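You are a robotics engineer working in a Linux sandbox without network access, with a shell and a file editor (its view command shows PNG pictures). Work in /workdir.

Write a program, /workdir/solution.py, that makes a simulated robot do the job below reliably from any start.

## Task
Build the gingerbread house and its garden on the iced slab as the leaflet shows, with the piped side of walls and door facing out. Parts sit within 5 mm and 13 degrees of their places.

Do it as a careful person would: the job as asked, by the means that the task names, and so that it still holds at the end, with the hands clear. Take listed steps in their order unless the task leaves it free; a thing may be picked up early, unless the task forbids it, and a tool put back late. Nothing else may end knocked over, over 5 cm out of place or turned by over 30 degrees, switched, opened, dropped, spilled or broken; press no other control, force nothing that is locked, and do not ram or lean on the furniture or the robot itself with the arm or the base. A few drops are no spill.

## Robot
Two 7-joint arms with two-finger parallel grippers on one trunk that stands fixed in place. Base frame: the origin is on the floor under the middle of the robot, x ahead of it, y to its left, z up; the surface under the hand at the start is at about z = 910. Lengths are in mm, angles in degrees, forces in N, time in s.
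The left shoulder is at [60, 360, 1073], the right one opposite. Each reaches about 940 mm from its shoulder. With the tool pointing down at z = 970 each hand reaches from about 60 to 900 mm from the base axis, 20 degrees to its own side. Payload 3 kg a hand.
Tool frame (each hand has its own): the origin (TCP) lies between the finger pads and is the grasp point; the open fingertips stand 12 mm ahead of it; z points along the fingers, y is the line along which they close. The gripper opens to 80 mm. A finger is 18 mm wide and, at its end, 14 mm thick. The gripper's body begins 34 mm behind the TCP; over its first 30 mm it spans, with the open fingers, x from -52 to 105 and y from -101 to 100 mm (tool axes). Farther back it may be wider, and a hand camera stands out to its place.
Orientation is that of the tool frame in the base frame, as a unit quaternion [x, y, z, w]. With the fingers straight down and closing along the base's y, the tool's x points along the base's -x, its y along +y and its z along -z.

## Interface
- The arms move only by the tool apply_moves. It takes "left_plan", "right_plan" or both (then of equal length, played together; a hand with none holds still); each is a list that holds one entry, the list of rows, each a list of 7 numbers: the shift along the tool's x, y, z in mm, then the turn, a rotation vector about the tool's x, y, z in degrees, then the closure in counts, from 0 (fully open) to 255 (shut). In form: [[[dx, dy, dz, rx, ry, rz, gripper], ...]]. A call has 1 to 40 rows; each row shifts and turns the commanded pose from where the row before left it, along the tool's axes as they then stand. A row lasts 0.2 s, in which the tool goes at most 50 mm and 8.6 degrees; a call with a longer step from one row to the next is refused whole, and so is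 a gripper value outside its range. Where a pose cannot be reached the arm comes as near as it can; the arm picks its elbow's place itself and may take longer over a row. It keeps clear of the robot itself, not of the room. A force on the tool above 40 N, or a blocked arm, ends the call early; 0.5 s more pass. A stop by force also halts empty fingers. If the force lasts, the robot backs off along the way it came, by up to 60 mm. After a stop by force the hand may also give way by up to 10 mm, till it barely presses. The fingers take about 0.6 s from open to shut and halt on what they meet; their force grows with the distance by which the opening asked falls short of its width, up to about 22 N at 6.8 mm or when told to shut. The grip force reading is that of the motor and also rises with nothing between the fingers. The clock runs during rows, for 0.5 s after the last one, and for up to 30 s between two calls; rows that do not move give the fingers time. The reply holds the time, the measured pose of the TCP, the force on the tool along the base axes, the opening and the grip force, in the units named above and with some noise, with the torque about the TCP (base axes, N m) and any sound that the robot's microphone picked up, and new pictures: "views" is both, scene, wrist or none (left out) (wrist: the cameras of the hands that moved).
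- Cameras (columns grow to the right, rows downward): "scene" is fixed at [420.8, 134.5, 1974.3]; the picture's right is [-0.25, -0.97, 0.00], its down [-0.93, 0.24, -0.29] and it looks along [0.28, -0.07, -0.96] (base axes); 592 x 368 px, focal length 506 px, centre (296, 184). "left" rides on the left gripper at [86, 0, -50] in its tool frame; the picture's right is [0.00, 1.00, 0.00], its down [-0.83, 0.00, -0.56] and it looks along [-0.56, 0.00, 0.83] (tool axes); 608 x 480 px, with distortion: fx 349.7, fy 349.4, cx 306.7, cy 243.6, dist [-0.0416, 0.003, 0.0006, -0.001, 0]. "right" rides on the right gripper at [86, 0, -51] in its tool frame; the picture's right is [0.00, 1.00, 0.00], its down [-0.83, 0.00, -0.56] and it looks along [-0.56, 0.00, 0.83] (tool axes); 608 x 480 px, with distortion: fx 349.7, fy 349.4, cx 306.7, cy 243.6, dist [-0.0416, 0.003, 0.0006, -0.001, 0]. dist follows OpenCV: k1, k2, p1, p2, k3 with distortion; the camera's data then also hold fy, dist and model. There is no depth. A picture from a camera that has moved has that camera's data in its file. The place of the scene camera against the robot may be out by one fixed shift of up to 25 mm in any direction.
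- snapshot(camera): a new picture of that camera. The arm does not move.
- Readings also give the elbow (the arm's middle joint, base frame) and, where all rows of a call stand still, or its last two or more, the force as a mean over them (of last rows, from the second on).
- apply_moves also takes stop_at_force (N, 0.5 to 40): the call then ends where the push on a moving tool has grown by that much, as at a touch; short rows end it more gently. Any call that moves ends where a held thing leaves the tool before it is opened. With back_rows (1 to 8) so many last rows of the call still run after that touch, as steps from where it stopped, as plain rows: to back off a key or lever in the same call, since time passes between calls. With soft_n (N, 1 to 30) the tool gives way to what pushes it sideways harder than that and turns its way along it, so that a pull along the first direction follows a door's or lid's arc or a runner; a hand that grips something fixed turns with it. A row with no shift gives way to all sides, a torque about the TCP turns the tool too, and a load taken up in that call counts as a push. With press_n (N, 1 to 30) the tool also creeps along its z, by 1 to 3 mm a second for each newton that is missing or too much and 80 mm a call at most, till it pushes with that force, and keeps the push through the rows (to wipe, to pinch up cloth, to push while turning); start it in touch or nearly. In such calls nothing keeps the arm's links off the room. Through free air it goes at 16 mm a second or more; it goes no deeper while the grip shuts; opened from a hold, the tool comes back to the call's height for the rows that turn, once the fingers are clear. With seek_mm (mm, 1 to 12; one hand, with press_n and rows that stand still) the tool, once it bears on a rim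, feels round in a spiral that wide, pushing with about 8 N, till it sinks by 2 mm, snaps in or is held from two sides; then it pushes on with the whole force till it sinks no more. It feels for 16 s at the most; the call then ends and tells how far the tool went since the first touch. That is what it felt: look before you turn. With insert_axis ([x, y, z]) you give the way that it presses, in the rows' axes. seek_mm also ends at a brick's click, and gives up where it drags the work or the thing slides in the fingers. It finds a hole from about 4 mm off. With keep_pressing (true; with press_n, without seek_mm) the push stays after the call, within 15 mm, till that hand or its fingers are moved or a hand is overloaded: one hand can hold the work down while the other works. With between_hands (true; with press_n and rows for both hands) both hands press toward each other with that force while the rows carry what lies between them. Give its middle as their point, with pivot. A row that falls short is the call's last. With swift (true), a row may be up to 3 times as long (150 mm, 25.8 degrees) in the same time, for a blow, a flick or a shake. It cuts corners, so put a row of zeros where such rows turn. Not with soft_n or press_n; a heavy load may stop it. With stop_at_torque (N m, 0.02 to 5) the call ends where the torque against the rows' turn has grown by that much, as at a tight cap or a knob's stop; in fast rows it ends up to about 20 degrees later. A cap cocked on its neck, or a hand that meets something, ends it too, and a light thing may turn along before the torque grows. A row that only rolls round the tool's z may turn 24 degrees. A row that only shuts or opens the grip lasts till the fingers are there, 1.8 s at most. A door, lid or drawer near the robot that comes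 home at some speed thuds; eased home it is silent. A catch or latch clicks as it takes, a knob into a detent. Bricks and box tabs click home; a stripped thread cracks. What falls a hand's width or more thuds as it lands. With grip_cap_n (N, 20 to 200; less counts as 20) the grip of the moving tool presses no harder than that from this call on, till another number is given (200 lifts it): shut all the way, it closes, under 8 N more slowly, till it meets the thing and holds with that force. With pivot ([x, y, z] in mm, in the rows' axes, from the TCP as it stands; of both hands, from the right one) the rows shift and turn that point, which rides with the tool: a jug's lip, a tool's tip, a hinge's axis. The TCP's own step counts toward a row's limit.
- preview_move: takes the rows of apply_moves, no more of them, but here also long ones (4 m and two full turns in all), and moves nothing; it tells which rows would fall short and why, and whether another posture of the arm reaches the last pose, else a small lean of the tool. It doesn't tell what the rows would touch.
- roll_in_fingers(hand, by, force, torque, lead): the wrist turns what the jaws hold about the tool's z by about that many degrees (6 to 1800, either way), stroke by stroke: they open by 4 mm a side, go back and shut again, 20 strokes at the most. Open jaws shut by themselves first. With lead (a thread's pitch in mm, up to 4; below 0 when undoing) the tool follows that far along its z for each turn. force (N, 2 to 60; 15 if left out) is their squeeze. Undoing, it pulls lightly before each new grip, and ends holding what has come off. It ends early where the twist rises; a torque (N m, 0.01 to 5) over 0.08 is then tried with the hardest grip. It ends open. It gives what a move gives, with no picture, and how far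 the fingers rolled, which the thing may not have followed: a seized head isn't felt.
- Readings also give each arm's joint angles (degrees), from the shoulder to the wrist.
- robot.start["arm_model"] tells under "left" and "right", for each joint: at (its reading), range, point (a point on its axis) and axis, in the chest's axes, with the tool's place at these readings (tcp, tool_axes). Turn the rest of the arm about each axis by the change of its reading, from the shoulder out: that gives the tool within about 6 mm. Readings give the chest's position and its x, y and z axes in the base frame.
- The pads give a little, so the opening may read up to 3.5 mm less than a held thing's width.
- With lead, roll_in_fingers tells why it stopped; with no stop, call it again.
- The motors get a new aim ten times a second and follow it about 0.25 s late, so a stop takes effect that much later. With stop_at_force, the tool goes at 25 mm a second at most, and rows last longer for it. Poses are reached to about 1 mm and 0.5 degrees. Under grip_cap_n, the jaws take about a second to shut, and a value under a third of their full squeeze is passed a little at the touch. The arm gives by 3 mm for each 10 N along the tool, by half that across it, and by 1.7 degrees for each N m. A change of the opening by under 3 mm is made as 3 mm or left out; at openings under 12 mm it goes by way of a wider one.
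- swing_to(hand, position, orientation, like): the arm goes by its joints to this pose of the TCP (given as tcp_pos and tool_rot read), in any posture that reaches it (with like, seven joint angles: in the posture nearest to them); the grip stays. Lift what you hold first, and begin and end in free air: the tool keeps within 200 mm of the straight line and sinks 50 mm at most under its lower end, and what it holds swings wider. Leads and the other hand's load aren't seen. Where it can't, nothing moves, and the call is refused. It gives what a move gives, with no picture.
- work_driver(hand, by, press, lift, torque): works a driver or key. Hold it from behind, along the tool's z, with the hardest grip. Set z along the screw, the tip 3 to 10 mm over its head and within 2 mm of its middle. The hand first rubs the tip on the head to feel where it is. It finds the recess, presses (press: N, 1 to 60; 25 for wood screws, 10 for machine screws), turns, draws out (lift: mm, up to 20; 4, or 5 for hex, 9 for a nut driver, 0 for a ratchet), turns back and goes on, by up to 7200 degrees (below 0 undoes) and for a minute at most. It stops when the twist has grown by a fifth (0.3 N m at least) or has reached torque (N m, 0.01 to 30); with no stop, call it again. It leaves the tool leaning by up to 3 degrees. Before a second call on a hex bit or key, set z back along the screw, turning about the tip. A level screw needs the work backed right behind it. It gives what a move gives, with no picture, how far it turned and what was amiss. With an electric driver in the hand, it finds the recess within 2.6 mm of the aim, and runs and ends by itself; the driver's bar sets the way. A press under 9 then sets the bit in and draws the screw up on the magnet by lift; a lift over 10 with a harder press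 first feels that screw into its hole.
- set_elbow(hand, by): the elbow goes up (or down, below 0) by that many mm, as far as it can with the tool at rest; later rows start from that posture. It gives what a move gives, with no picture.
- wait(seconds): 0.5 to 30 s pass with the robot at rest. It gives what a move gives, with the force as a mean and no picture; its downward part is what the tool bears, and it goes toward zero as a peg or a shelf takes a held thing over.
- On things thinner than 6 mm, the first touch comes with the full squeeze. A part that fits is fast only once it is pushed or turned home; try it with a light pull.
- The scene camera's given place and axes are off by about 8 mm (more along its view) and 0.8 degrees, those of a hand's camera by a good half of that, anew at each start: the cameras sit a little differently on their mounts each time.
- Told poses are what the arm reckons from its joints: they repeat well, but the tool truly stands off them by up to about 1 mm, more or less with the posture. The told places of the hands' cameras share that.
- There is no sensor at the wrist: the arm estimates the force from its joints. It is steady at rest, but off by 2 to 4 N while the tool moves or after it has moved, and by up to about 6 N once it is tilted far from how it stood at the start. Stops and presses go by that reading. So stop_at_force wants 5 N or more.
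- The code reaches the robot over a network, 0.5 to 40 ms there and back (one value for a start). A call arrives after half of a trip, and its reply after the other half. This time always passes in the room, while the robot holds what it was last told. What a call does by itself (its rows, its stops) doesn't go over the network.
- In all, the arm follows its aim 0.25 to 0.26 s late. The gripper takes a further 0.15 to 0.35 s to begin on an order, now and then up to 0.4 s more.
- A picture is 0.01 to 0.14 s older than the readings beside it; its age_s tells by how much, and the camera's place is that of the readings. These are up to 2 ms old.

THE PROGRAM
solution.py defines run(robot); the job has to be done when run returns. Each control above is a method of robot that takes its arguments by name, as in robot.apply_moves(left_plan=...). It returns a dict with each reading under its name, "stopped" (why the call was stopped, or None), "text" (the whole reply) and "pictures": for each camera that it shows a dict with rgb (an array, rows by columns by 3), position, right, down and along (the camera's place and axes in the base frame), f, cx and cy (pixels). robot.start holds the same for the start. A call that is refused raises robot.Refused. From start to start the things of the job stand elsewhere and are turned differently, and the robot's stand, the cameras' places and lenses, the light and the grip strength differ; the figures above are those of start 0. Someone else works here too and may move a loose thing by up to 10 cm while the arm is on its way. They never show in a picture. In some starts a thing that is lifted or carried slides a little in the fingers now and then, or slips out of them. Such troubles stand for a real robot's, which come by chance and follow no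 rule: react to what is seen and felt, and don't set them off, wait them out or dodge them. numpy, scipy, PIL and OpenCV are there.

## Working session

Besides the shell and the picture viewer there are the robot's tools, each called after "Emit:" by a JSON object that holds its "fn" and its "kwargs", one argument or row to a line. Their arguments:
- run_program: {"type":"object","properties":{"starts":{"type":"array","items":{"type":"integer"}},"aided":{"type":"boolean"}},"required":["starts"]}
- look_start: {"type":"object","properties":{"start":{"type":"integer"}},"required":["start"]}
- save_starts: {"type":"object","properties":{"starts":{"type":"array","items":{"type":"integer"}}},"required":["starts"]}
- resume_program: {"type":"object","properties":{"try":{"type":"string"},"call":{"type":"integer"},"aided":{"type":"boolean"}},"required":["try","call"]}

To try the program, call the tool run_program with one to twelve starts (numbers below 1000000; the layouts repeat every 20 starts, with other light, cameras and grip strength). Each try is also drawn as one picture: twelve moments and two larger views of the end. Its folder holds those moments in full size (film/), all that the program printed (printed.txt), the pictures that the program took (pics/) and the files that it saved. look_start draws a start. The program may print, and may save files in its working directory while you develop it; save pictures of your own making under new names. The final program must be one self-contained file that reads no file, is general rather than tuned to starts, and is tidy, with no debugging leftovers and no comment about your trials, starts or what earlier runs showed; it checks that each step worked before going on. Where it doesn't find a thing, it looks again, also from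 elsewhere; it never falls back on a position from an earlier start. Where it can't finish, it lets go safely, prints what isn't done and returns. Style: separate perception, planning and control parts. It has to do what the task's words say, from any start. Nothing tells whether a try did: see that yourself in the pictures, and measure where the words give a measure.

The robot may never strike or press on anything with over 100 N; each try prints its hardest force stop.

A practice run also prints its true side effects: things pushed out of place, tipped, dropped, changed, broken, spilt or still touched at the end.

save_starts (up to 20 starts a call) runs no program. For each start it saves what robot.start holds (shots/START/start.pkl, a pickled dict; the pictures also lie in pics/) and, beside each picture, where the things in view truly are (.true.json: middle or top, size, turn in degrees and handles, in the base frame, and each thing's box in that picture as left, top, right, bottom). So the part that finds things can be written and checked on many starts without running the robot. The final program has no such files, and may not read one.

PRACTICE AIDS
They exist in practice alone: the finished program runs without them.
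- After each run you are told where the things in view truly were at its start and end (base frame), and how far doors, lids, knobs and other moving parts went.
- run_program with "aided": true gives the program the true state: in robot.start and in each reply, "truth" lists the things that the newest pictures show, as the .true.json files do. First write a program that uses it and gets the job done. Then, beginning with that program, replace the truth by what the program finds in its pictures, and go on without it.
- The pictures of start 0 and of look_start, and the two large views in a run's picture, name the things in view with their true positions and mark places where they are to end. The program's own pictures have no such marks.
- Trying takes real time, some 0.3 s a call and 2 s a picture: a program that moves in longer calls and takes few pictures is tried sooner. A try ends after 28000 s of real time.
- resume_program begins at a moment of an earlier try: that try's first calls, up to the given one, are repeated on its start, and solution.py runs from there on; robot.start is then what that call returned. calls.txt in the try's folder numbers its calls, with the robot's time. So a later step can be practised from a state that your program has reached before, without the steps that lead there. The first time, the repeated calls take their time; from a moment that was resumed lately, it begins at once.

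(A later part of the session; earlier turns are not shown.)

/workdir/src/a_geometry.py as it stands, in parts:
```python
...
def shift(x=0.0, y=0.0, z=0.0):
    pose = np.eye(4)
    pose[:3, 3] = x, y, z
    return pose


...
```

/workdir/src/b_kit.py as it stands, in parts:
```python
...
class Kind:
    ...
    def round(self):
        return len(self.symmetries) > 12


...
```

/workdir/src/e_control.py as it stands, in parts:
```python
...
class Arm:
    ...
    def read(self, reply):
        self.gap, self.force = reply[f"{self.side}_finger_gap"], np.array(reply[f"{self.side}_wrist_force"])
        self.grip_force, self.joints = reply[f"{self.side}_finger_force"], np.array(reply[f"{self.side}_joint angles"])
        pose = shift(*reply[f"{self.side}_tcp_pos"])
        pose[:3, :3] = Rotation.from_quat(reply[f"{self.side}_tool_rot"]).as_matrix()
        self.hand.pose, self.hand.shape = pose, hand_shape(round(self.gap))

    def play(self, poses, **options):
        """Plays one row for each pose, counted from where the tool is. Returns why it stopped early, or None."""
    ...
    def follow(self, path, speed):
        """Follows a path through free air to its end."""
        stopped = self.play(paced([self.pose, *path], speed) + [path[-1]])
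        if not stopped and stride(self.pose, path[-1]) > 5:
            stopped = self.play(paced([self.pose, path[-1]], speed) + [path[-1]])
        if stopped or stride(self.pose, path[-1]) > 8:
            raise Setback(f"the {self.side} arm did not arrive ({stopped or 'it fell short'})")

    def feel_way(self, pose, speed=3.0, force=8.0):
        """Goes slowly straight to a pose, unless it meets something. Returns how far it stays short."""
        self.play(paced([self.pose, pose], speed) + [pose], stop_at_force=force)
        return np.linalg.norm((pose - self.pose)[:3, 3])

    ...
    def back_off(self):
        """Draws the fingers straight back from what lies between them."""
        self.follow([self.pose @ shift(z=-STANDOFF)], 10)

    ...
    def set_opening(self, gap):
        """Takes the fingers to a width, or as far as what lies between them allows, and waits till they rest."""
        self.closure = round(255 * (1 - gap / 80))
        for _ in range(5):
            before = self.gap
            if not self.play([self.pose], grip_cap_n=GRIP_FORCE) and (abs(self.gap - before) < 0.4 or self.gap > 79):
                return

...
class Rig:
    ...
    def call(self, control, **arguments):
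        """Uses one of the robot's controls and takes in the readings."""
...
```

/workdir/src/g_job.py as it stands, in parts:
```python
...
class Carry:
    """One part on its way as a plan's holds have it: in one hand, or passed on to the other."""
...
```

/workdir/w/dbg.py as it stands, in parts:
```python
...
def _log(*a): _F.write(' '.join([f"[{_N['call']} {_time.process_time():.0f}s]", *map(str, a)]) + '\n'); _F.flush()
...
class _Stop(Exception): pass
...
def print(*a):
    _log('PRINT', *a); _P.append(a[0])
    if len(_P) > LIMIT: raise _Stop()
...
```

```bash
cd /workdir; cat > w/t47.py <<'E'
import re,glob,sys
for f in sorted(glob.glob('/workdir/runs/0[12][0-9]_*/moves.txt')):
    run=f.split('/')[-2]
    if run<'017': continue
    M={}
    for l in open(f):
        m=re.match(r'(\d+) (\w+) (\d+) \[.*?\] \[.*?\] \[.*?\] ([\d.]+) ([\d.]+) ',l)
        if m: M[int(m[1])]=(m[2],int(m[3]),float(m[4]),float(m[5]))
    L=open(f.replace('moves','log')).read().split('\n');o=[]
    for i,l in enumerate(L):
        m=re.match(r'\[(\d+) .*opening (\w+) (18\.5|12\.3|8\.2|1[12]\.\d+) ',l)
        if m and 'feel' in L[i-1]+L[i-2]:
            c=int(re.match(r'\[(\d+)',[x for x in L[:i] if 'feel' in x][-1])[1])
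            seq=[M[k] for k in range(c+1,c+5) if k in M]
            o.append(f'{m[2][0]}{m[3]}:'+' '.join(f'{g}/{F}' for s,n,g,F in seq[:3]))
    print(run,*o,sep=' | ')
E
python3 w/t47.py
```

```text
017_start107 | r12.3:12.2/1.5 12.2/1.1 12.2/1.4 | r18.5:19.4/6.7 19.4/7.6 19.4/7.6 | r18.5:19.8/6.3 19.8/6.2 19.8/6.7 | r18.5:19.6/6.5 19.6/6.6 19.6/6.8 | r8.2:9.5/6.2 9.5/6.2 9.5/6.3 | r8.2:9.3/6.3 9.3/6.1 9.3/6.4
017_start111 | r12.3:11.6/4.8 11.2/4.2 11.2/4.0 | l18.5:20.4/6.9 20.4/6.4 20.4/6.2
018_start107
019_start102 | r12.3:11.9/0.1 11.9/0.0 11.9/0.1 | r11.3:11.6/0.0 11.6/0.0 11.6/0.1 | r11.3:11.3/0.0 11.3/0.1 11.3/0.0 | r18.5:20.0/7.8 20.0/7.5 20.0/8.0 | r18.5:20.0/6.9 20.0/7.2 20.0/6.6 | r18.5:20.2/9.7 20.2/7.7 20.2/8.2 | r11.3:10.8/0.1 10.8/0.0 10.8/0.0 | r11.3:11.6/0.0 11.6/0.1 11.6/0.1 | r11.3:11.3/0.8 11.3/0.4 11.3/0.1
019_start113 | l18.5:20.0/8.8 20.0/8.1 20.0/8.7 | r12.3:12.8/1.7 12.8/1.8 12.8/0.9 | l18.5:19.8/6.5 19.8/5.8 19.8/6.1 | r18.5:19.5/6.0 19.5/5.7 19.5/5.4 | r18.5:19.5/4.1 19.5/4.6 19.5/4.2 | r8.2:9.8/4.1 9.5/4.1 9.5/4.3 | r8.2:9.5/14.6 9.5/14.5 9.5/14.1
023_start122 | r12.3:12.2/0.0 12.5/1.0 12.5/0.9 | r18.5:20.3/7.3 20.3/7.7 20.3/7.5 | r18.5:20.3/7.3 20.3/7.3 20.3/7.5 | r12.3:12.2/0.9 12.2/1.1 12.2/1.2 | r18.5:19.8/4.4 19.8/4.9 19.8/4.7 | r18.5:19.5/6.0 19.5/6.2 19.5/6.3 | r18.5:20.0/4.5 20.0/4.6 20.0/4.5 | r8.2:9.6/5.1 9.6/5.0 9.6/4.9 | r8.2:9.4/15.6 9.4/15.0 9.4/15.4
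023_start131 | r12.3:12.3/1.1 12.2/1.2 12.2/1.2 | r18.5:19.9/7.8 19.9/8.4 19.9/8.4 | r18.5:20.2/8.3 20.2/8.6 20.2/8.2 | l12.3:12.1/1.6 12.1/1.1 12.1/0.8 | r18.5:18.6/1.6 18.8/2.2 18.8/2.0 | r18.5:19.6/6.8 19.6/6.7 19.6/6.7 | r18.5:19.5/6.4 19.5/7.2 19.5/7.0 | l8.2:9.5/7.9 9.5/8.3 9.5/7.9 | r8.2:9.3/7.1 9.3/6.7 9.3/7.3
023_start139 | r18.5:19.9/6.2 19.9/7.1 19.9/6.1 | r18.5:20.3/5.8 20.3/5.7 20.3/5.8 | r12.3:12.2/1.3 12.2/0.8 12.2/0.7 | r18.5:19.9/4.4 19.9/4.3 19.9/4.6 | r18.5:19.9/4.9 19.9/4.8 19.9/4.3 | r18.5:19.6/5.4 19.6/5.0 19.6/5.0 | r8.2:9.8/5.5 9.8/5.7 9.8/5.3 | r8.2:9.4/4.6 9.4/4.6 9.4/4.3
024_start121 | r12.3:13.8/0.0 13.8/0.2 13.8/0.1 | r12.3:12.3/1.1 12.3/1.3 12.3/0.9 | r18.5:19.8/2.6 19.8/2.5 19.8/2.8 | r18.5:19.8/3.6 19.8/3.1 19.8/3.1 | r18.5:20.1/4.4 20.1/5.0 20.1/5.4 | r8.2:9.6/4.2 9.6/4.2 9.6/3.7 | r8.2:8.4/13.3 8.4/13.4 8.4/13.8 | r8.2:9.6/5.0 9.6/5.0 9.6/4.6
024_start123
024_start126 | r12.3:11.2/4.6 11.2/4.0 11.2/4.3 | r18.5:19.6/6.1 19.6/5.7 19.6/6.0 | r12.3:12.4/1.4 12.4/1.1 12.4/1.5 | r18.5:19.2/5.8 18.0/3.2 19.6/3.5 | r18.5:19.6/5.3 19.6/5.1 19.6/5.6 | r18.5:19.6/3.2 19.6/3.2 19.6/2.8 | r8.2:11.6/0.0 9.2/14.6 9.2/15.2 | r8.2:9.2/14.5 9.2/14.8 9.2/14.5
024_start128 | r12.3:12.6/0.3 12.6/0.8 12.6/0.8 | l12.3:14.0/0.0 14.0/0.2 14.0/0.1 | r18.5:19.0/8.8 19.4/6.2 19.4/6.0 | r18.5:18.9/16.2 16.5/40.0 18.9/0.0 | r8.2:9.4/7.0 9.4/7.5 9.4/7.0 | r8.2:9.4/7.6 9.4/6.8 9.4/7.1
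```

```bash
cd /workdir; grep "=====" runs/024_start128/log.txt | sed 's/ [0-9]*s\] =====//' | tr '\n' ' '; cat w/drop1.py; cat > w/x2.py <<'E'
RESUME='024_start128/st0281.pkl'
def _x(s, hold):
    arm=hold.arm; arm.set_opening(39); arm.follow([hold.tool @ shift(z=-35)], 12); arm.feel_way(hold.tool, 5)
    R=arm.rig
    def order(g,rows=1,**k):
        arm.closure=round(255*(1-g/80)); t=R.robot.last['t']; st=arm.play([arm.pose]*rows,**k); return f"{arm.gap}/{arm.grip_force}@{R.robot.last['t']-t:.1f}"+('!' if st else '')
    def wait():
        R.call('wait',seconds=0.5); return f'{arm.gap}/{arm.grip_force}'
    for name,cap,rep in(('cap rep',20,1),('nocap rep',200,1),('cap wait',20,0),('nocap wait',200,0)):
        for i in range(50):
            a=order(39.5,grip_cap_n=cap);a=order(39.5,grip_cap_n=cap)
            _log('X',name,a,'|',order(19.5,grip_cap_n=cap),*[order(19.5,grip_cap_n=cap) if rep else wait() for _ in range(2)])
    order(40);order(40);arm.back_off()
    raise _Stop()
Carry.close_on=_x
E
ls runs/024_start128/st*.pkl | tr '\n' ' '
```

```text
[0 look round [25 find the wafer roll [31 find the red gumdrop [37 find the green gumdrop [43 find the yellow gumdrop [49 ready the wafer roll [86 ready the red gumdrop [86 ready the green gumdrop [86 ready the yellow gumdrop [86 draw the slab near [108 draw the rack near [108 set in the plain gable [159 set in the star gable [201 set in the left side wall [252 set in the right side wall [314 set in the chimney [358 set in the door [413 set in the right roof panel [455 set in the left roof panel [499 set in the wafer roll [571 set in the green tree [617 set in the white tree [672 set in the red gumdrop [713 set in the green gumdrop [776 set in the yellow gumdrop [828 set in the right fence [870 set in the left fence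 [915 set in the left stick [961 set in the right stick [1007 check all parts RESUME='017_start107/st0181.pkl'
LIMIT=14
DROPS={'left side wall':250,'chimney':120,'door':200}
UNTIL='right roof'
runs/024_start128/st0000.pkl runs/024_start128/st0025.pkl runs/024_start128/st0031.pkl runs/024_start128/st0037.pkl runs/024_start128/st0043.pkl runs/024_start128/st0049.pkl runs/024_start128/st0086.pkl runs/024_start128/st0108.pkl runs/024_start128/st0159.pkl runs/024_start128/st0201.pkl runs/024_start128/st0252.pkl runs/024_start128/st0314.pkl runs/024_start128/st0358.pkl runs/024_start128/st0413.pkl runs/024_start128/st0455.pkl runs/024_start128/st0499.pkl runs/024_start128/st0571.pkl runs/024_start128/st0617.pkl runs/024_start128/st0672.pkl runs/024_start128/st0713.pkl runs/024_start128/st0776.pkl runs/024_start128/st0828.pkl runs/024_start128/st0870.pkl runs/024_start128/st0915.pkl runs/024_start128/st0961.pkl runs/024_start128/st1007.pkl 
```

```bash
cd /workdir; ls; ls w; wc -l src/*.py; cat w/build.sh; cat w/x2.py
```

```text
log.txt
moves.txt
pics
runs
shots
solution.py
src
src_ctx3
src_ctx4
src_ctx6
src_ctx8
start0
w
a.png
b.png
ba.py
ba19.pkl
base.py
build.sh
c.png
cam.py
col.pkl
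dbg.py
drop1.py
drops
ds.py
e1.py
e10.py
e11.py
e12.py
e13.py
e14.py
e2.py
e3.py
e4.py
e5.py
e6.py
e7.py
e8.py
e9.py
f.sh
fake.py
gains.pkl
gen.txt
he19.pkl
lg.sh
lib.py
mc.py
mc0.txt
mc1.txt
o.txt
o1.txt
o2.txt
ov.py
p19.pkl
recal.pkl
s0big.png
sc0.png
sc18.png
sc9.png
sheet.py
sub.py
sum.sh
t1.py
t10.py
t11.py
t12.py
t13.py
t14.py
t15.py
t16.py
t17.py
t18.py
t19.py
t2.py
t20.py
t21.py
t22.py
t23.py
t24.py
t25.py
t26.py
t27.py
t3.py
t30.py
t31.py
t32.py
t33.py
t34.py
t35.py
t36.py
t4.py
t40.py
t41.py
t42.py
t43.py
t44.py
t45.py
t46.py
t47.py
t5.py
t6.py
t7.py
t8.py
t9.py
top.py
v.py
x1.py
x2.py
xgrip.py
   222 src/a_geometry.py
   270 src/b_kit.py
   349 src/c_vision.py
   481 src/d_planning.py
   230 src/e_control.py
   302 src/f_finding.py
   374 src/g_job.py
  2228 total
#!/bin/bash
cd /workdir
cat src/[a-y]_*.py > solution.py
for x in "$@"; do cat w/$x.py >> solution.py; done
python -c "import ast;ast.parse(open('solution.py').read())" && wc -l solution.py
RESUME='024_start128/st0281.pkl'
def _x(s, hold):
    arm=hold.arm; arm.set_opening(39); arm.follow([hold.tool @ shift(z=-35)], 12); arm.feel_way(hold.tool, 5)
    R=arm.rig
    def order(g,rows=1,**k):
        arm.closure=round(255*(1-g/80)); t=R.robot.last['t']; st=arm.play([arm.pose]*rows,**k); return f"{arm.gap}/{arm.grip_force}@{R.robot.last['t']-t:.1f}"+('!' if st else '')
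    def wait():
        R.call('wait',seconds=0.5); return f'{arm.gap}/{arm.grip_force}'
    for name,cap,rep in(('cap rep',20,1),('nocap rep',200,1),('cap wait',20,0),('nocap wait',200,0)):
        for i in range(50):
            a=order(39.5,grip_cap_n=cap);a=order(39.5,grip_cap_n=cap)
            _log('X',name,a,'|',order(19.5,grip_cap_n=cap),*[order(19.5,grip_cap_n=cap) if rep else wait() for _ in range(2)])
    order(40);order(40);arm.back_off()
    raise _Stop()
Carry.close_on=_x
```

```bash
cd /workdir; cat src/e_control.py
```

```text
# --------------------------------------------------------------------------------------------
# Control: the arms
# --------------------------------------------------------------------------------------------

HOVER = 20.0
GRIP_FORCE, FIRM = 20.0, 0.5
EASY_JOINTS = [0, -35, 0, 140, 0, 75, 0]


class Setback(Exception):
    """A step did not work; the message says what was seen or felt."""


def paced(path, speed):
    """The poses, one for each row, that follow a path at up to speed mm a row, gently at both ends."""
    marks = np.r_[0, np.cumsum([stride(a, b) for a, b in itertools.pairwise(path)])]
    poses, done = [], 0.0
    while done < marks[-1] - 0.01:
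        done = min(done + min(speed, 7 + 0.7 * done, 4 + 0.4 * (marks[-1] - done)), marks[-1])
        k = np.searchsorted(marks, done)
        poses.append(blend(path[k - 1], path[k], (done - marks[k - 1]) / (marks[k] - marks[k - 1])))
    return poses


class Arm:
    """One arm with its hand and camera."""

    def __init__(self, rig, side):
        self.rig, self.side, self.camera, self.closure = rig, side, Camera(), 0
        start = rig.robot.start
        self.shoulder = np.add(start["chest position"], start["arm_model"][side]["point"][0])
        self.rest = shift(390, np.sign(self.shoulder[1]) * 500, TABLE + 260) @ DOWN
        self.hand = Thing("hand", hand_shape(80))
        self.read(start)

    @property
    def pose(self):
        return self.hand.pose

    @property
    def posture(self):
        return Posture(self.shoulder, self.pose)

    def read(self, reply):
        self.gap, self.force = reply[f"{self.side}_finger_gap"], np.array(reply[f"{self.side}_wrist_force"])
        self.grip_force, self.joints = reply[f"{self.side}_finger_force"], np.array(reply[f"{self.side}_joint angles"])
        pose = shift(*reply[f"{self.side}_tcp_pos"])
        pose[:3, :3] = Rotation.from_quat(reply[f"{self.side}_tool_rot"]).as_matrix()
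        self.hand.pose, self.hand.shape = pose, hand_shape(round(self.gap))

    def play(self, poses, **options):
        """Plays one row for each pose, counted from where the tool is. Returns why it stopped early, or None."""
        stopped, last = None, self.pose
        while poses and not stopped:
            chunk, poses = poses[:40], poses[40:]
            rows = [[*map(float, untwist(inverse(a) @ b)), self.closure] for a, b in itertools.pairwise([last, *chunk])]
            reply, last = self.rig.call("apply_moves", **{f"{self.side}_plan": [rows]}, **options), chunk[-1]
            stopped = reply["stopped"] or ("out of reach" if "out of reach" in reply["text"] else None)
        return stopped

    def follow(self, path, speed):
        """Follows a path through free air to its end."""
        stopped = self.play(paced([self.pose, *path], speed) + [path[-1]])
        if not stopped and stride(self.pose, path[-1]) > 5:
            stopped = self.play(paced([self.pose, path[-1]], speed) + [path[-1]])
        if stopped or stride(self.pose, path[-1]) > 8:
            raise Setback(f"the {self.side} arm did not arrive ({stopped or 'it fell short'})")

    def feel_way(self, pose, speed=3.0, force=8.0):
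        """Goes slowly straight to a pose, unless it meets something. Returns how far it stays short."""
        self.play(paced([self.pose, pose], speed) + [pose], stop_at_force=force)
        return np.linalg.norm((pose - self.pose)[:3, 3])

    def settle(self, pose, point, tolerance=0.25):
        """Takes a pose so exactly that a point in the tool frame is within tolerance, sideways."""
        self.follow([pose], 6)
        for _ in range(4):
            error = apply(pose, point) - apply(self.pose, point)
            if np.linalg.norm(error[:2]) < tolerance:
                break
            self.follow([shift(*0.8 * error[:2]) @ self.pose], 6)

    def back_off(self):
        """Draws the fingers straight back from what lies between them."""
        self.follow([self.pose @ shift(z=-STANDOFF)], 10)

    def press(self, pose, force=17.0):
        """Goes down towards a pose till the fingertips touch, and then bears on what they touch."""
        self.feel_way(pose, 3, 6)
        for _ in range(8):
            if self.force[2] > force:
                return
            self.play([shift(z=-np.clip((force - self.force[2]) / 3, 1, 3)) @ self.pose] * 3)
        raise Setback("the fingertips find nothing to bear on")

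    def set_opening(self, gap):
        """Takes the fingers to a width, or as far as what lies between them allows, and waits till they rest."""
        self.closure = round(255 * (1 - gap / 80))
        for _ in range(5):
            before = self.gap
            if not self.play([self.pose], grip_cap_n=GRIP_FORCE) and (abs(self.gap - before) < 0.4 or self.gap > 79):
                return

    def holds(self, width, least=0.2):
        """Whether the fingers bear on something of about this width with at least a given force."""
        forces = []
        while len(forces) < 4 and sum(forces) < 4:
            self.play([self.pose])
            forces.append(self.grip_force)
        return np.mean(forces) > least and -4.5 < self.gap - width < 2.5

    def grasp(self, width, squeeze):
        """Shuts the fingers, or squeezes a soft part, anew and a little tighter if it gives. Returns whether they hold."""
        opening = width - squeeze if squeeze else 0
        self.set_opening(opening)
        for _ in range(3 if squeeze else 0):
            if self.holds(width, FIRM):
                return True
            opening = min(opening, self.gap - 0.9)
            self.set_opening(width + 3.5)
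            self.set_opening(opening)
        return self.holds(width, FIRM)


class Rig:
    """Both arms, kept out of each other's way."""

    def __init__(self, robot, world):
        self.robot, self.world = robot, world
        self.arms = self.left, self.right = Arm(self, "left"), Arm(self, "right")
        self.lowest = TABLE + 150

    def call(self, control, **arguments):
        """Uses one of the robot's controls and takes in the readings."""
        try:
            reply = getattr(self.robot, control)(**arguments)
        except self.robot.Refused as refusal:
            raise Setback(f"the robot refused: {refusal}") from refusal
        for arm in self.arms:
            arm.read(reply)
        return reply

    def other(self, arm):
        return self.right if arm is self.left else self.left

    def idle_arms(self):
        return [arm for arm in self.arms if not self.world.load(arm.hand)]

    def nearer_arm(self, point):
        return min(self.idle_arms(), key=lambda arm: np.linalg.norm(point - arm.shoulder))

    def heights(self, margin):
        world = self.world
        things = [thing for thing in [*world.scene(), world.backdrop]
                  if thing.known and thing.carrier not in (self.left.hand, self.right.hand)]
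        return HeightMap(things, margin, self.lowest)

    def bulk(self, arm):
        """Points in the tool frame that cover the hand and what it holds."""
        load = [apply(part.local, part.shape.cloud) for part in self.world.load(arm.hand)]
        return np.vstack([hand_points(min(arm.gap, 80)), *load])

    def path_to(self, arm, target):
        return route(arm.shoulder, arm.pose, target, self.bulk(arm), self.heights(22 if arm in self.idle_arms() else 14))

    def travel(self, arm, target):
        """Takes the hand, and what it holds, over everything to a pose; an idle arm in its way gives way."""
        if stride(arm.pose, target) < 1:
            return
        if target is not arm.rest and arm in self.idle_arms() and abs(arm.joints[2]) > 45:
            self.raise_elbow(arm)
        path, other = self.path_to(arm, target), self.other(arm)
        speed = 24 if self.world.load(arm.hand) else 40
        if target is not arm.rest:
            self.make_way(arm, path)
        try:
            arm.follow(path, speed)
        except Setback:
            if target is arm.rest or other not in self.idle_arms() or stride(other.pose, other.rest) < 10:
                raise
            self.withdraw(other)
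            arm.follow(self.path_to(arm, target), speed)

    def stand_by(self, arm):
        """Takes a hand with its load to its own side, near the table's front."""
        pose = placed_at((450, np.sign(arm.shoulder[1]) * 200, TABLE + 100), DOWN)
        self.travel(arm, shift(z=self.heights(14).lift(Posture(arm.shoulder, pose), self.bulk(arm))[0]) @ pose)

    def raise_elbow(self, arm):
        """Brings an arm whose elbow has wandered to the side back to its usual posture, at its place of rest."""
        with contextlib.suppress(Setback):
            self.withdraw(arm)
        self.call("swing_to", hand=arm.side, position=arm.rest[:3, 3].tolist(), like=EASY_JOINTS,
                  orientation=Rotation.from_matrix(arm.rest[:3, :3]).as_quat().tolist())

    def make_way(self, arm, poses):
        other = self.other(arm)
        if other in self.idle_arms() and Posture(arm.shoulder, poses).room_from(other.posture).min() < 25:
            self.withdraw(other)

    def withdraw(self, arm):
        self.travel(arm, arm.rest)

    def shot(self, arm, picture=None):
        """A new picture of an arm's camera, or a given one, with the hands as they stand."""
        picture = picture or self.robot.snapshot(camera=arm.side)["pictures"][arm.side]
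        return Shot(picture, arm.camera, [Thing("hand", each.hand.shape, pose=each.pose) for each in self.arms])

    def viewpoints(self, arm, point, distances, avoided=None):
        """Where an arm can look at a point from, clear of the given poses of the other arm."""
        other = self.other(arm)
        if avoided is None:
            avoided = other.rest if other in self.idle_arms() else other.pose
        views = Viewpoints(arm.shoulder, point, distances, self.heights(22), Posture(other.shoulder, avoided))
        if not len(views.poses):
            raise Setback(f"the {arm.side} camera cannot get a view")
        return views

    def look_from(self, arm, pose):
        self.travel(arm, pose)
        if arm.closure:
            arm.set_opening(80)
        return self.shot(arm)

    def look_at(self, arm, point, distance, azimuth, depression):
        """A picture of a point from about the given side, counted from the way that the arm points."""
        views = self.viewpoints(arm, point, (distance, 1.25 * distance))
        return self.look_from(arm, views.nearest(heading(point - arm.shoulder) + azimuth, depression))
```

```bash
cd /workdir; sed -n 1,330p src/g_job.py
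```

```text
# --------------------------------------------------------------------------------------------
# Control: taking, carrying and setting in parts, and sliding the slab and the rack
# --------------------------------------------------------------------------------------------


def persist(what, attempts, step, *arguments):
    """Does a step, again after each setback. Returns whether it worked in the end."""
    for _ in range(attempts):
        try:
            step(*arguments)
            return True
        except Setback as setback:
            print(f"Setback ({what}): {setback}.")
    return False


class Carry:
    """One part on its way as a plan's holds have it: in one hand, or passed on to the other."""

    def __init__(self, finder, part, plan):
        self.finder, self.rig, self.world, self.part = finder, finder.rig, finder.world, part
        self.source, *self.handover, self.target = plan
        self.arm, self.grip = self.source.arm, self.source.grip

    @property
    def in_hand(self):
        """The part's pose in the tool frame. A gumdrop's slight tilt is left out, as it drops onto its foot anyway."""
        planned, local = inverse(self.grip.pose), self.part.local
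        slight = self.part.kind in GUMDROP_KINDS.values() and angle_between(planned[:3, 2], local[:3, 2]) < 12
        return placed_at(local[:3, 3], planned) if slight else local

    def measure(self, doubt=0.4):
        return self.finder.measure(self.part, self.grip, self.arm, self.rig.other(self.arm), doubt)

    def find_in_hand(self):
        if not self.measure(3.0):
            raise Setback("it is not seen in the fingers")

    def still_held(self):
        """Whether the part is still in the fingers; if it has slipped out, it is taken to lie below them."""
        part = self.part
        if part.carrier is self.arm.hand and not self.arm.holds(self.grip.width):
            part.put_on(None)
            part.pose = shift(z=TABLE + 25 - part.middle[2]) @ part.pose
        return part.carrier is self.arm.hand

    def close_on(self, hold):
        """Comes in along the fingers to a hold and closes them on the part."""
        part, arm = self.part, hold.arm
        arm.set_opening(hold.gap)
        arm.follow([hold.tool @ shift(z=-35)], 12)
        if arm.feel_way(hold.tool, 5) > 3:
            arm.back_off()
            raise Setback("the fingers met something on their way to it")
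        if not arm.grasp(hold.grip.width, part.kind.squeeze):
            self.let_go(hold)
            raise Setback("the fingers find no hold on it")
        self.arm, self.grip = arm, hold.grip
        part.carrier, part.local = arm.hand, inverse(hold.grip.pose)

    def pick(self, shots):
        """Takes the part, which the pictures show, and lifts it clear."""
        part, arm, hold = self.part, self.arm, self.source
        on_part = inverse(part.pose) @ hold.part
        self.rig.make_way(arm, hold.tool)
        self.finder.confirm(part, shots, self.rig.look_from(arm, hold.tool @ shift(z=-STANDOFF)))
        hold.part = part.pose @ on_part
        self.close_on(hold)
        arm.follow([shift(z=HOVER) @ hold.tool], 5)
        if not arm.holds(hold.grip.width):
            arm.feel_way(hold.tool, 4)
            self.let_go(hold)
            raise Setback("it does not stay in the fingers")
        if self.handover:
            self.pass_on(*self.handover)

    def pass_on(self, give, take):
        """Hands the part over to the other hand; both arms then draw apart."""
        rig, part = self.rig, self.part
        rig.withdraw(take.arm)
        rig.travel(give.arm, give.tool)
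        rig.travel(take.arm, take.tool @ shift(z=-2 * STANDOFF))
        take.arm.set_opening(take.gap)
        self.find_in_hand()
        take.arm.follow([part.pose @ take.grip.pose @ shift(z=-STANDOFF)], 12)
        self.measure()
        take.part = part.pose
        self.close_on(take)
        self.let_go(give)
        give.arm.back_off()
        rig.withdraw(give.arm)
        rig.stand_by(take.arm)

    def let_go(self, hold):
        """Opens the fingers, at first only so far that the part can come to rest between them, and draws them back."""
        for gap in (min(hold.grip.width + 5, hold.gap), hold.gap):
            hold.arm.set_opening(gap)
        if self.part.carrier is hold.arm.hand:
            self.part.put_on(None)
        hold.arm.back_off()

    def set_down(self, hold):
        """Lowers the part to a pose, or till it meets something, and lets go."""
        tool = hold.part @ inverse(self.in_hand)
        self.rig.travel(self.arm, shift(z=HOVER) @ tool)
        self.arm.feel_way(tool, 4)
        self.let_go(hold)

    def put_back(self):
        """Sets the part down where it came from, or on a free spot if it has changed hands."""
        if self.still_held():
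            spots = (parking_for(self.world, self.part, rest) for rest in self.part.kind.rests[::-1])
            holds = filter(None, (spot.best_hold(self.arm, self.grip, 100) for spot in spots))
            self.set_down(self.source if self.arm is self.source.arm else next(holds, self.target))


class Insertion(Carry):
    """A carry to a part's seat, guided by the holder's camera and the other hand's."""

    def __init__(self, finder, part, plan):
        super().__init__(finder, part, plan)
        self.watcher = self.rig.other(self.target.arm)
        self.goal = inverse(self.world.slab.pose) @ self.target.part

    def tool_for(self, offset):
        """The tool's pose that holds the part at an offset from its goal on the slab."""
        return self.world.slab.pose @ shift(*offset) @ self.goal @ inverse(self.in_hand)

    def watching_pose(self, hover):
        """Where the other camera best sees the part go in, clear of the holder's way to a point over the seat."""
        rig, part = self.rig, self.part
        tools = [self.tool_for(stage) for stage in part.stages]
        sights = [(Thing(part.name, part.shape, part.colours, tool @ part.local),
                   [*self.world.scene(part), Thing("hand", self.arm.hand.shape, pose=tool)],
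                   (tool @ CAMERA_IN_TOOL)[:3, 3]) for tool in tools]
        path = np.concatenate([rig.path_to(self.arm, self.tool_for(hover))[::-3], tools])
        views = rig.viewpoints(self.watcher, sights[-1][0].middle, (230, 280, 340), path)
        return views.best_for(sights, self.watcher.pose)

    def approach(self):
        """Posts the other camera, checks the slab with it, and takes the part over its seat."""
        rig, hover = self.rig, self.part.stages[0] + HOVER * UP
        for _ in range(3):
            try:
                post = self.watching_pose(hover)
            except Setback:
                rig.stand_by(self.arm)
                post = self.watching_pose(hover)
            if self.finder.follow_slab([rig.look_from(self.watcher, post)]) < 10:
                rig.travel(self.arm, self.tool_for(hover))
                rig.travel(self.watcher, post)
                return
        raise Setback("the slab does not stay in one place")

    def line_up(self, offset):
        """Brings the part exactly to an offset from its goal, as both cameras see it."""
        around = Surroundings(self.world, self.part, self.part.pose[None])
        for tolerance in (2.5, 5, 8, 12):
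            if around.room(self.tool_for((0, 0, 0)), self.target.gap) < -1:
                raise Setback("it has slid so far in the fingers that the hand has no room")
            tool = self.tool_for(offset)
            self.arm.settle(tool, self.part.local[:3, 3])
            self.measure()
            if stride(tool, self.tool_for(offset)) < tolerance:
                self.arm.settle(self.tool_for(offset), self.part.local[:3, 3])
                return
        raise Setback("it does not hold still in the fingers")

    def lower(self):
        """Takes the part over its seat and down into it, till it bears lightly on it."""
        part, arm = self.part, self.arm
        if not self.still_held():
            return
        self.approach()
        self.find_in_hand()
        for stage, onward in itertools.pairwise([*part.stages, -UP]):
            self.line_up(stage)
            if arm.feel_way(self.tool_for(onward)) > 4:
                break
        self.measure()
        distance, angle = misfit(part, self.world.slab.pose @ self.goal)
        if distance > 3 or np.radians(angle) * part.shape.radius > 6:
            arm.follow([shift(z=HOVER) @ arm.pose], 5)
            raise Setback(f"it stopped {distance:.0f} mm and {angle:.0f} degrees from its place")

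    def set_in(self):
        part = self.part
        lowered = persist(f"lowering the {part.name}", 2, self.lower)
        if not self.still_held():
            raise Setback("it slipped out of the fingers")
        if not lowered:
            raise Setback("it does not go in as it is held")
        self.let_go(self.target)
        part.pose = self.world.slab.pose @ part.seat
        if not self.finder.in_place(part, [self.rig.shot(self.watcher), self.rig.look_from(self.arm, self.arm.pose)]):
            raise Setback("it is not seen in its place after it was let go")


class Slider:
    """Slides the slab or the rack over the table with the left hand, and keeps count of how far."""

    def __init__(self, finder, tray):
        self.finder, self.rig, self.world, self.tray = finder, finder.rig, finder.world, tray
        self.arm, self.moved = self.rig.left, np.zeros(3)

    def relocate(self, move):
        """Finds the tray again after it was meant to slide by a move."""
        tray, before = self.tray, self.tray.middle
        tray.pose = shift(*move) @ tray.pose
        self.finder.refind(tray, self.arm)
        self.moved += tray.middle - before

    def draw_near(self, farthest, reach, handle):
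        """Draws the tray, under two fingertips on a handle point, till its farthest point is within reach."""
        tray, arm = self.tray, self.arm
        for _ in range(3):
            others = [thing for thing in self.world.scene(tray) if thing.carrier is not tray]
            move = plan_draw(tray, arm.shoulder, farthest, reach, others)
            if np.linalg.norm(move) < 15:
                return
            tool = tray.pose @ shift(*handle) @ DOWN @ shift(z=-FINGERTIP)
            self.rig.make_way(arm, shift(*move) @ tool)
            self.rig.look_from(arm, shift(z=HOVER) @ tool)
            arm.press(shift(z=-4) @ tool)
            arm.play(paced([arm.pose, shift(*move + 6 * unit(move)) @ arm.pose], 6))
            arm.play(paced([arm.pose, shift(z=HOVER + 10) @ arm.pose], 10))
            self.relocate(move)

    def push_back(self):
        """Pushes the slab by its front edge to near where it stood."""
        slab, arm = self.tray, self.arm
        for _ in range(3):
            ahead = slab.pose[:3, 0]
            move = -(self.moved @ ahead + 8) * ahead
            if np.linalg.norm(self.moved) < 35 or move @ ahead < 8:
                return
            tool = slab.pose @ shift(-166.5, 0, -11) @ turn(y=160) @ shift(9, 0, -FINGERTIP)
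            self.rig.look_from(arm, shift(*-15 * ahead) @ tool)
            arm.feel_way(shift(*3 * ahead) @ tool, 2)
            arm.play(paced([arm.pose, shift(*move) @ tool], 4), stop_at_force=25)
            arm.play(paced([arm.pose, shift(*-20 * ahead) @ arm.pose], 6))
            self.relocate(move)
        raise Setback("it does not slide")


# --------------------------------------------------------------------------------------------
# The job
# --------------------------------------------------------------------------------------------


class Builder:
    """Carries out the leaflet's steps in their order, and tries again where one does not work."""

    def __init__(self, robot):
        self.world = world = World()
        self.rig = Rig(robot, world)
        self.finder = Finder(self.rig)
        self.slab, self.rack = Slider(self.finder, world.slab), Slider(self.finder, world.rack)
        self.mishap = False

    def steps(self):
        parts = self.world.parts
        loose = [part for part in parts if part.home is None]
        return [("look round", self.finder.survey),
                *[(f"find the {part.name}", self.finder.locate, part) for part in loose],
                *[(f"ready the {part.name}", self.ready, part) for part in loose],
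                ("draw the slab near", self.slab.draw_near, (42, 0, 0), 765, (-128, 0, 0)),
                ("draw the rack near", self.rack.draw_near, (0, 0, 0), 780, (-215, -135, 8)),
                *[(f"set in the {part.name}", self.add, part) for part in parts],
                ("check all parts", self.review, parts)]

    def build(self):
        steps = self.steps()
        while steps and persist(steps[0][0], 6, *steps[0][1:]):
            steps.pop(0)
        clearing_up = [("push the slab back", self.slab.push_back),
                       *[(f"take the {arm.side} hand away", self.rig.withdraw, arm) for arm in self.rig.arms]]
        steps += [step for step in clearing_up if not persist(step[0], 3, *step[1:])]
        print("Not done: " + "; ".join(step[0] for step in steps) + "." if steps else "The house and its garden stand.")

    @contextlib.contextmanager
    def holding(self, carry, shots):
        """Picks a part up, and puts it back if it is still in the hand afterwards."""
        try:
            carry.pick(shots)
            yield
        finally:
            persist(f"put the {carry.part.name} back", 3, carry.put_back)

    def plan(self, part, target):
        """The holds that take a part to a target: with one hand if that is possible, else with both."""
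        source, spot = source_of(self.world, part), apply(self.world.slab.pose, (-200, 0, 100))
        arms, grips = self.rig.arms, part.kind.grips + spare_grips(part)
        return (plan_transfer(arms, part.kind.grips, source, target, 12) or plan_transfer(arms, grips, source, target)
                or plan_handover(arms, grips, source, target, spot, self.rig.heights(22)))

    def rearrange(self, part, shots, beside_slab=False):
        """Makes a part easier to take: sets it down on a free spot, or else drags it into the open."""
        rests = [rest for rest in part.kind.rests if resting_height(part.shape, rest) < 15]
        plan = next(filter(None, (self.plan(part, parking_for(self.world, part, rest, beside_slab)) for rest in rests)), None)
        if plan:
            carry = Carry(self.finder, part, plan)
            with self.holding(carry, shots):
                carry.set_down(carry.target)
        else:
            self.drag(part, shots)

    def drag(self, part, shots):
        """Drags a part under the shut fingertips, which bear only very lightly on a soft one."""
        plan = plan_drag(self.rig.arms, self.world, part)
        if not plan:
            raise Setback("no hand can take it as it lies")
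        arm, tool, move = plan
        self.rig.make_way(arm, shift(*move) @ tool)
        self.finder.confirm(part, shots, self.rig.look_from(arm, shift(z=STANDOFF) @ tool))
        arm.set_opening(0)
        arm.follow([shift(z=10) @ tool], 10)
        arm.feel_way(shift(z=-1.2 if part.kind.squeeze else -3) @ tool)
        part.put_on(None)
        part.pose = shift(*move) @ part.pose
        arm.play(paced([arm.pose, shift(*move) @ arm.pose], 6), stop_at_force=15)
        arm.follow([shift(z=30) @ arm.pose], 10)

    def ready(self, part):
        """Sees to it that a loose part is out of the slab's way and, if it is a gumdrop, on its foot."""
        for _ in range(3):
            upright = part.known and (part.kind is WAFERS or part.pose[2, 2] > 0.9)
            if upright and not in_slabs_way(self.world, apply(part.pose, part.shape.corners)):
```

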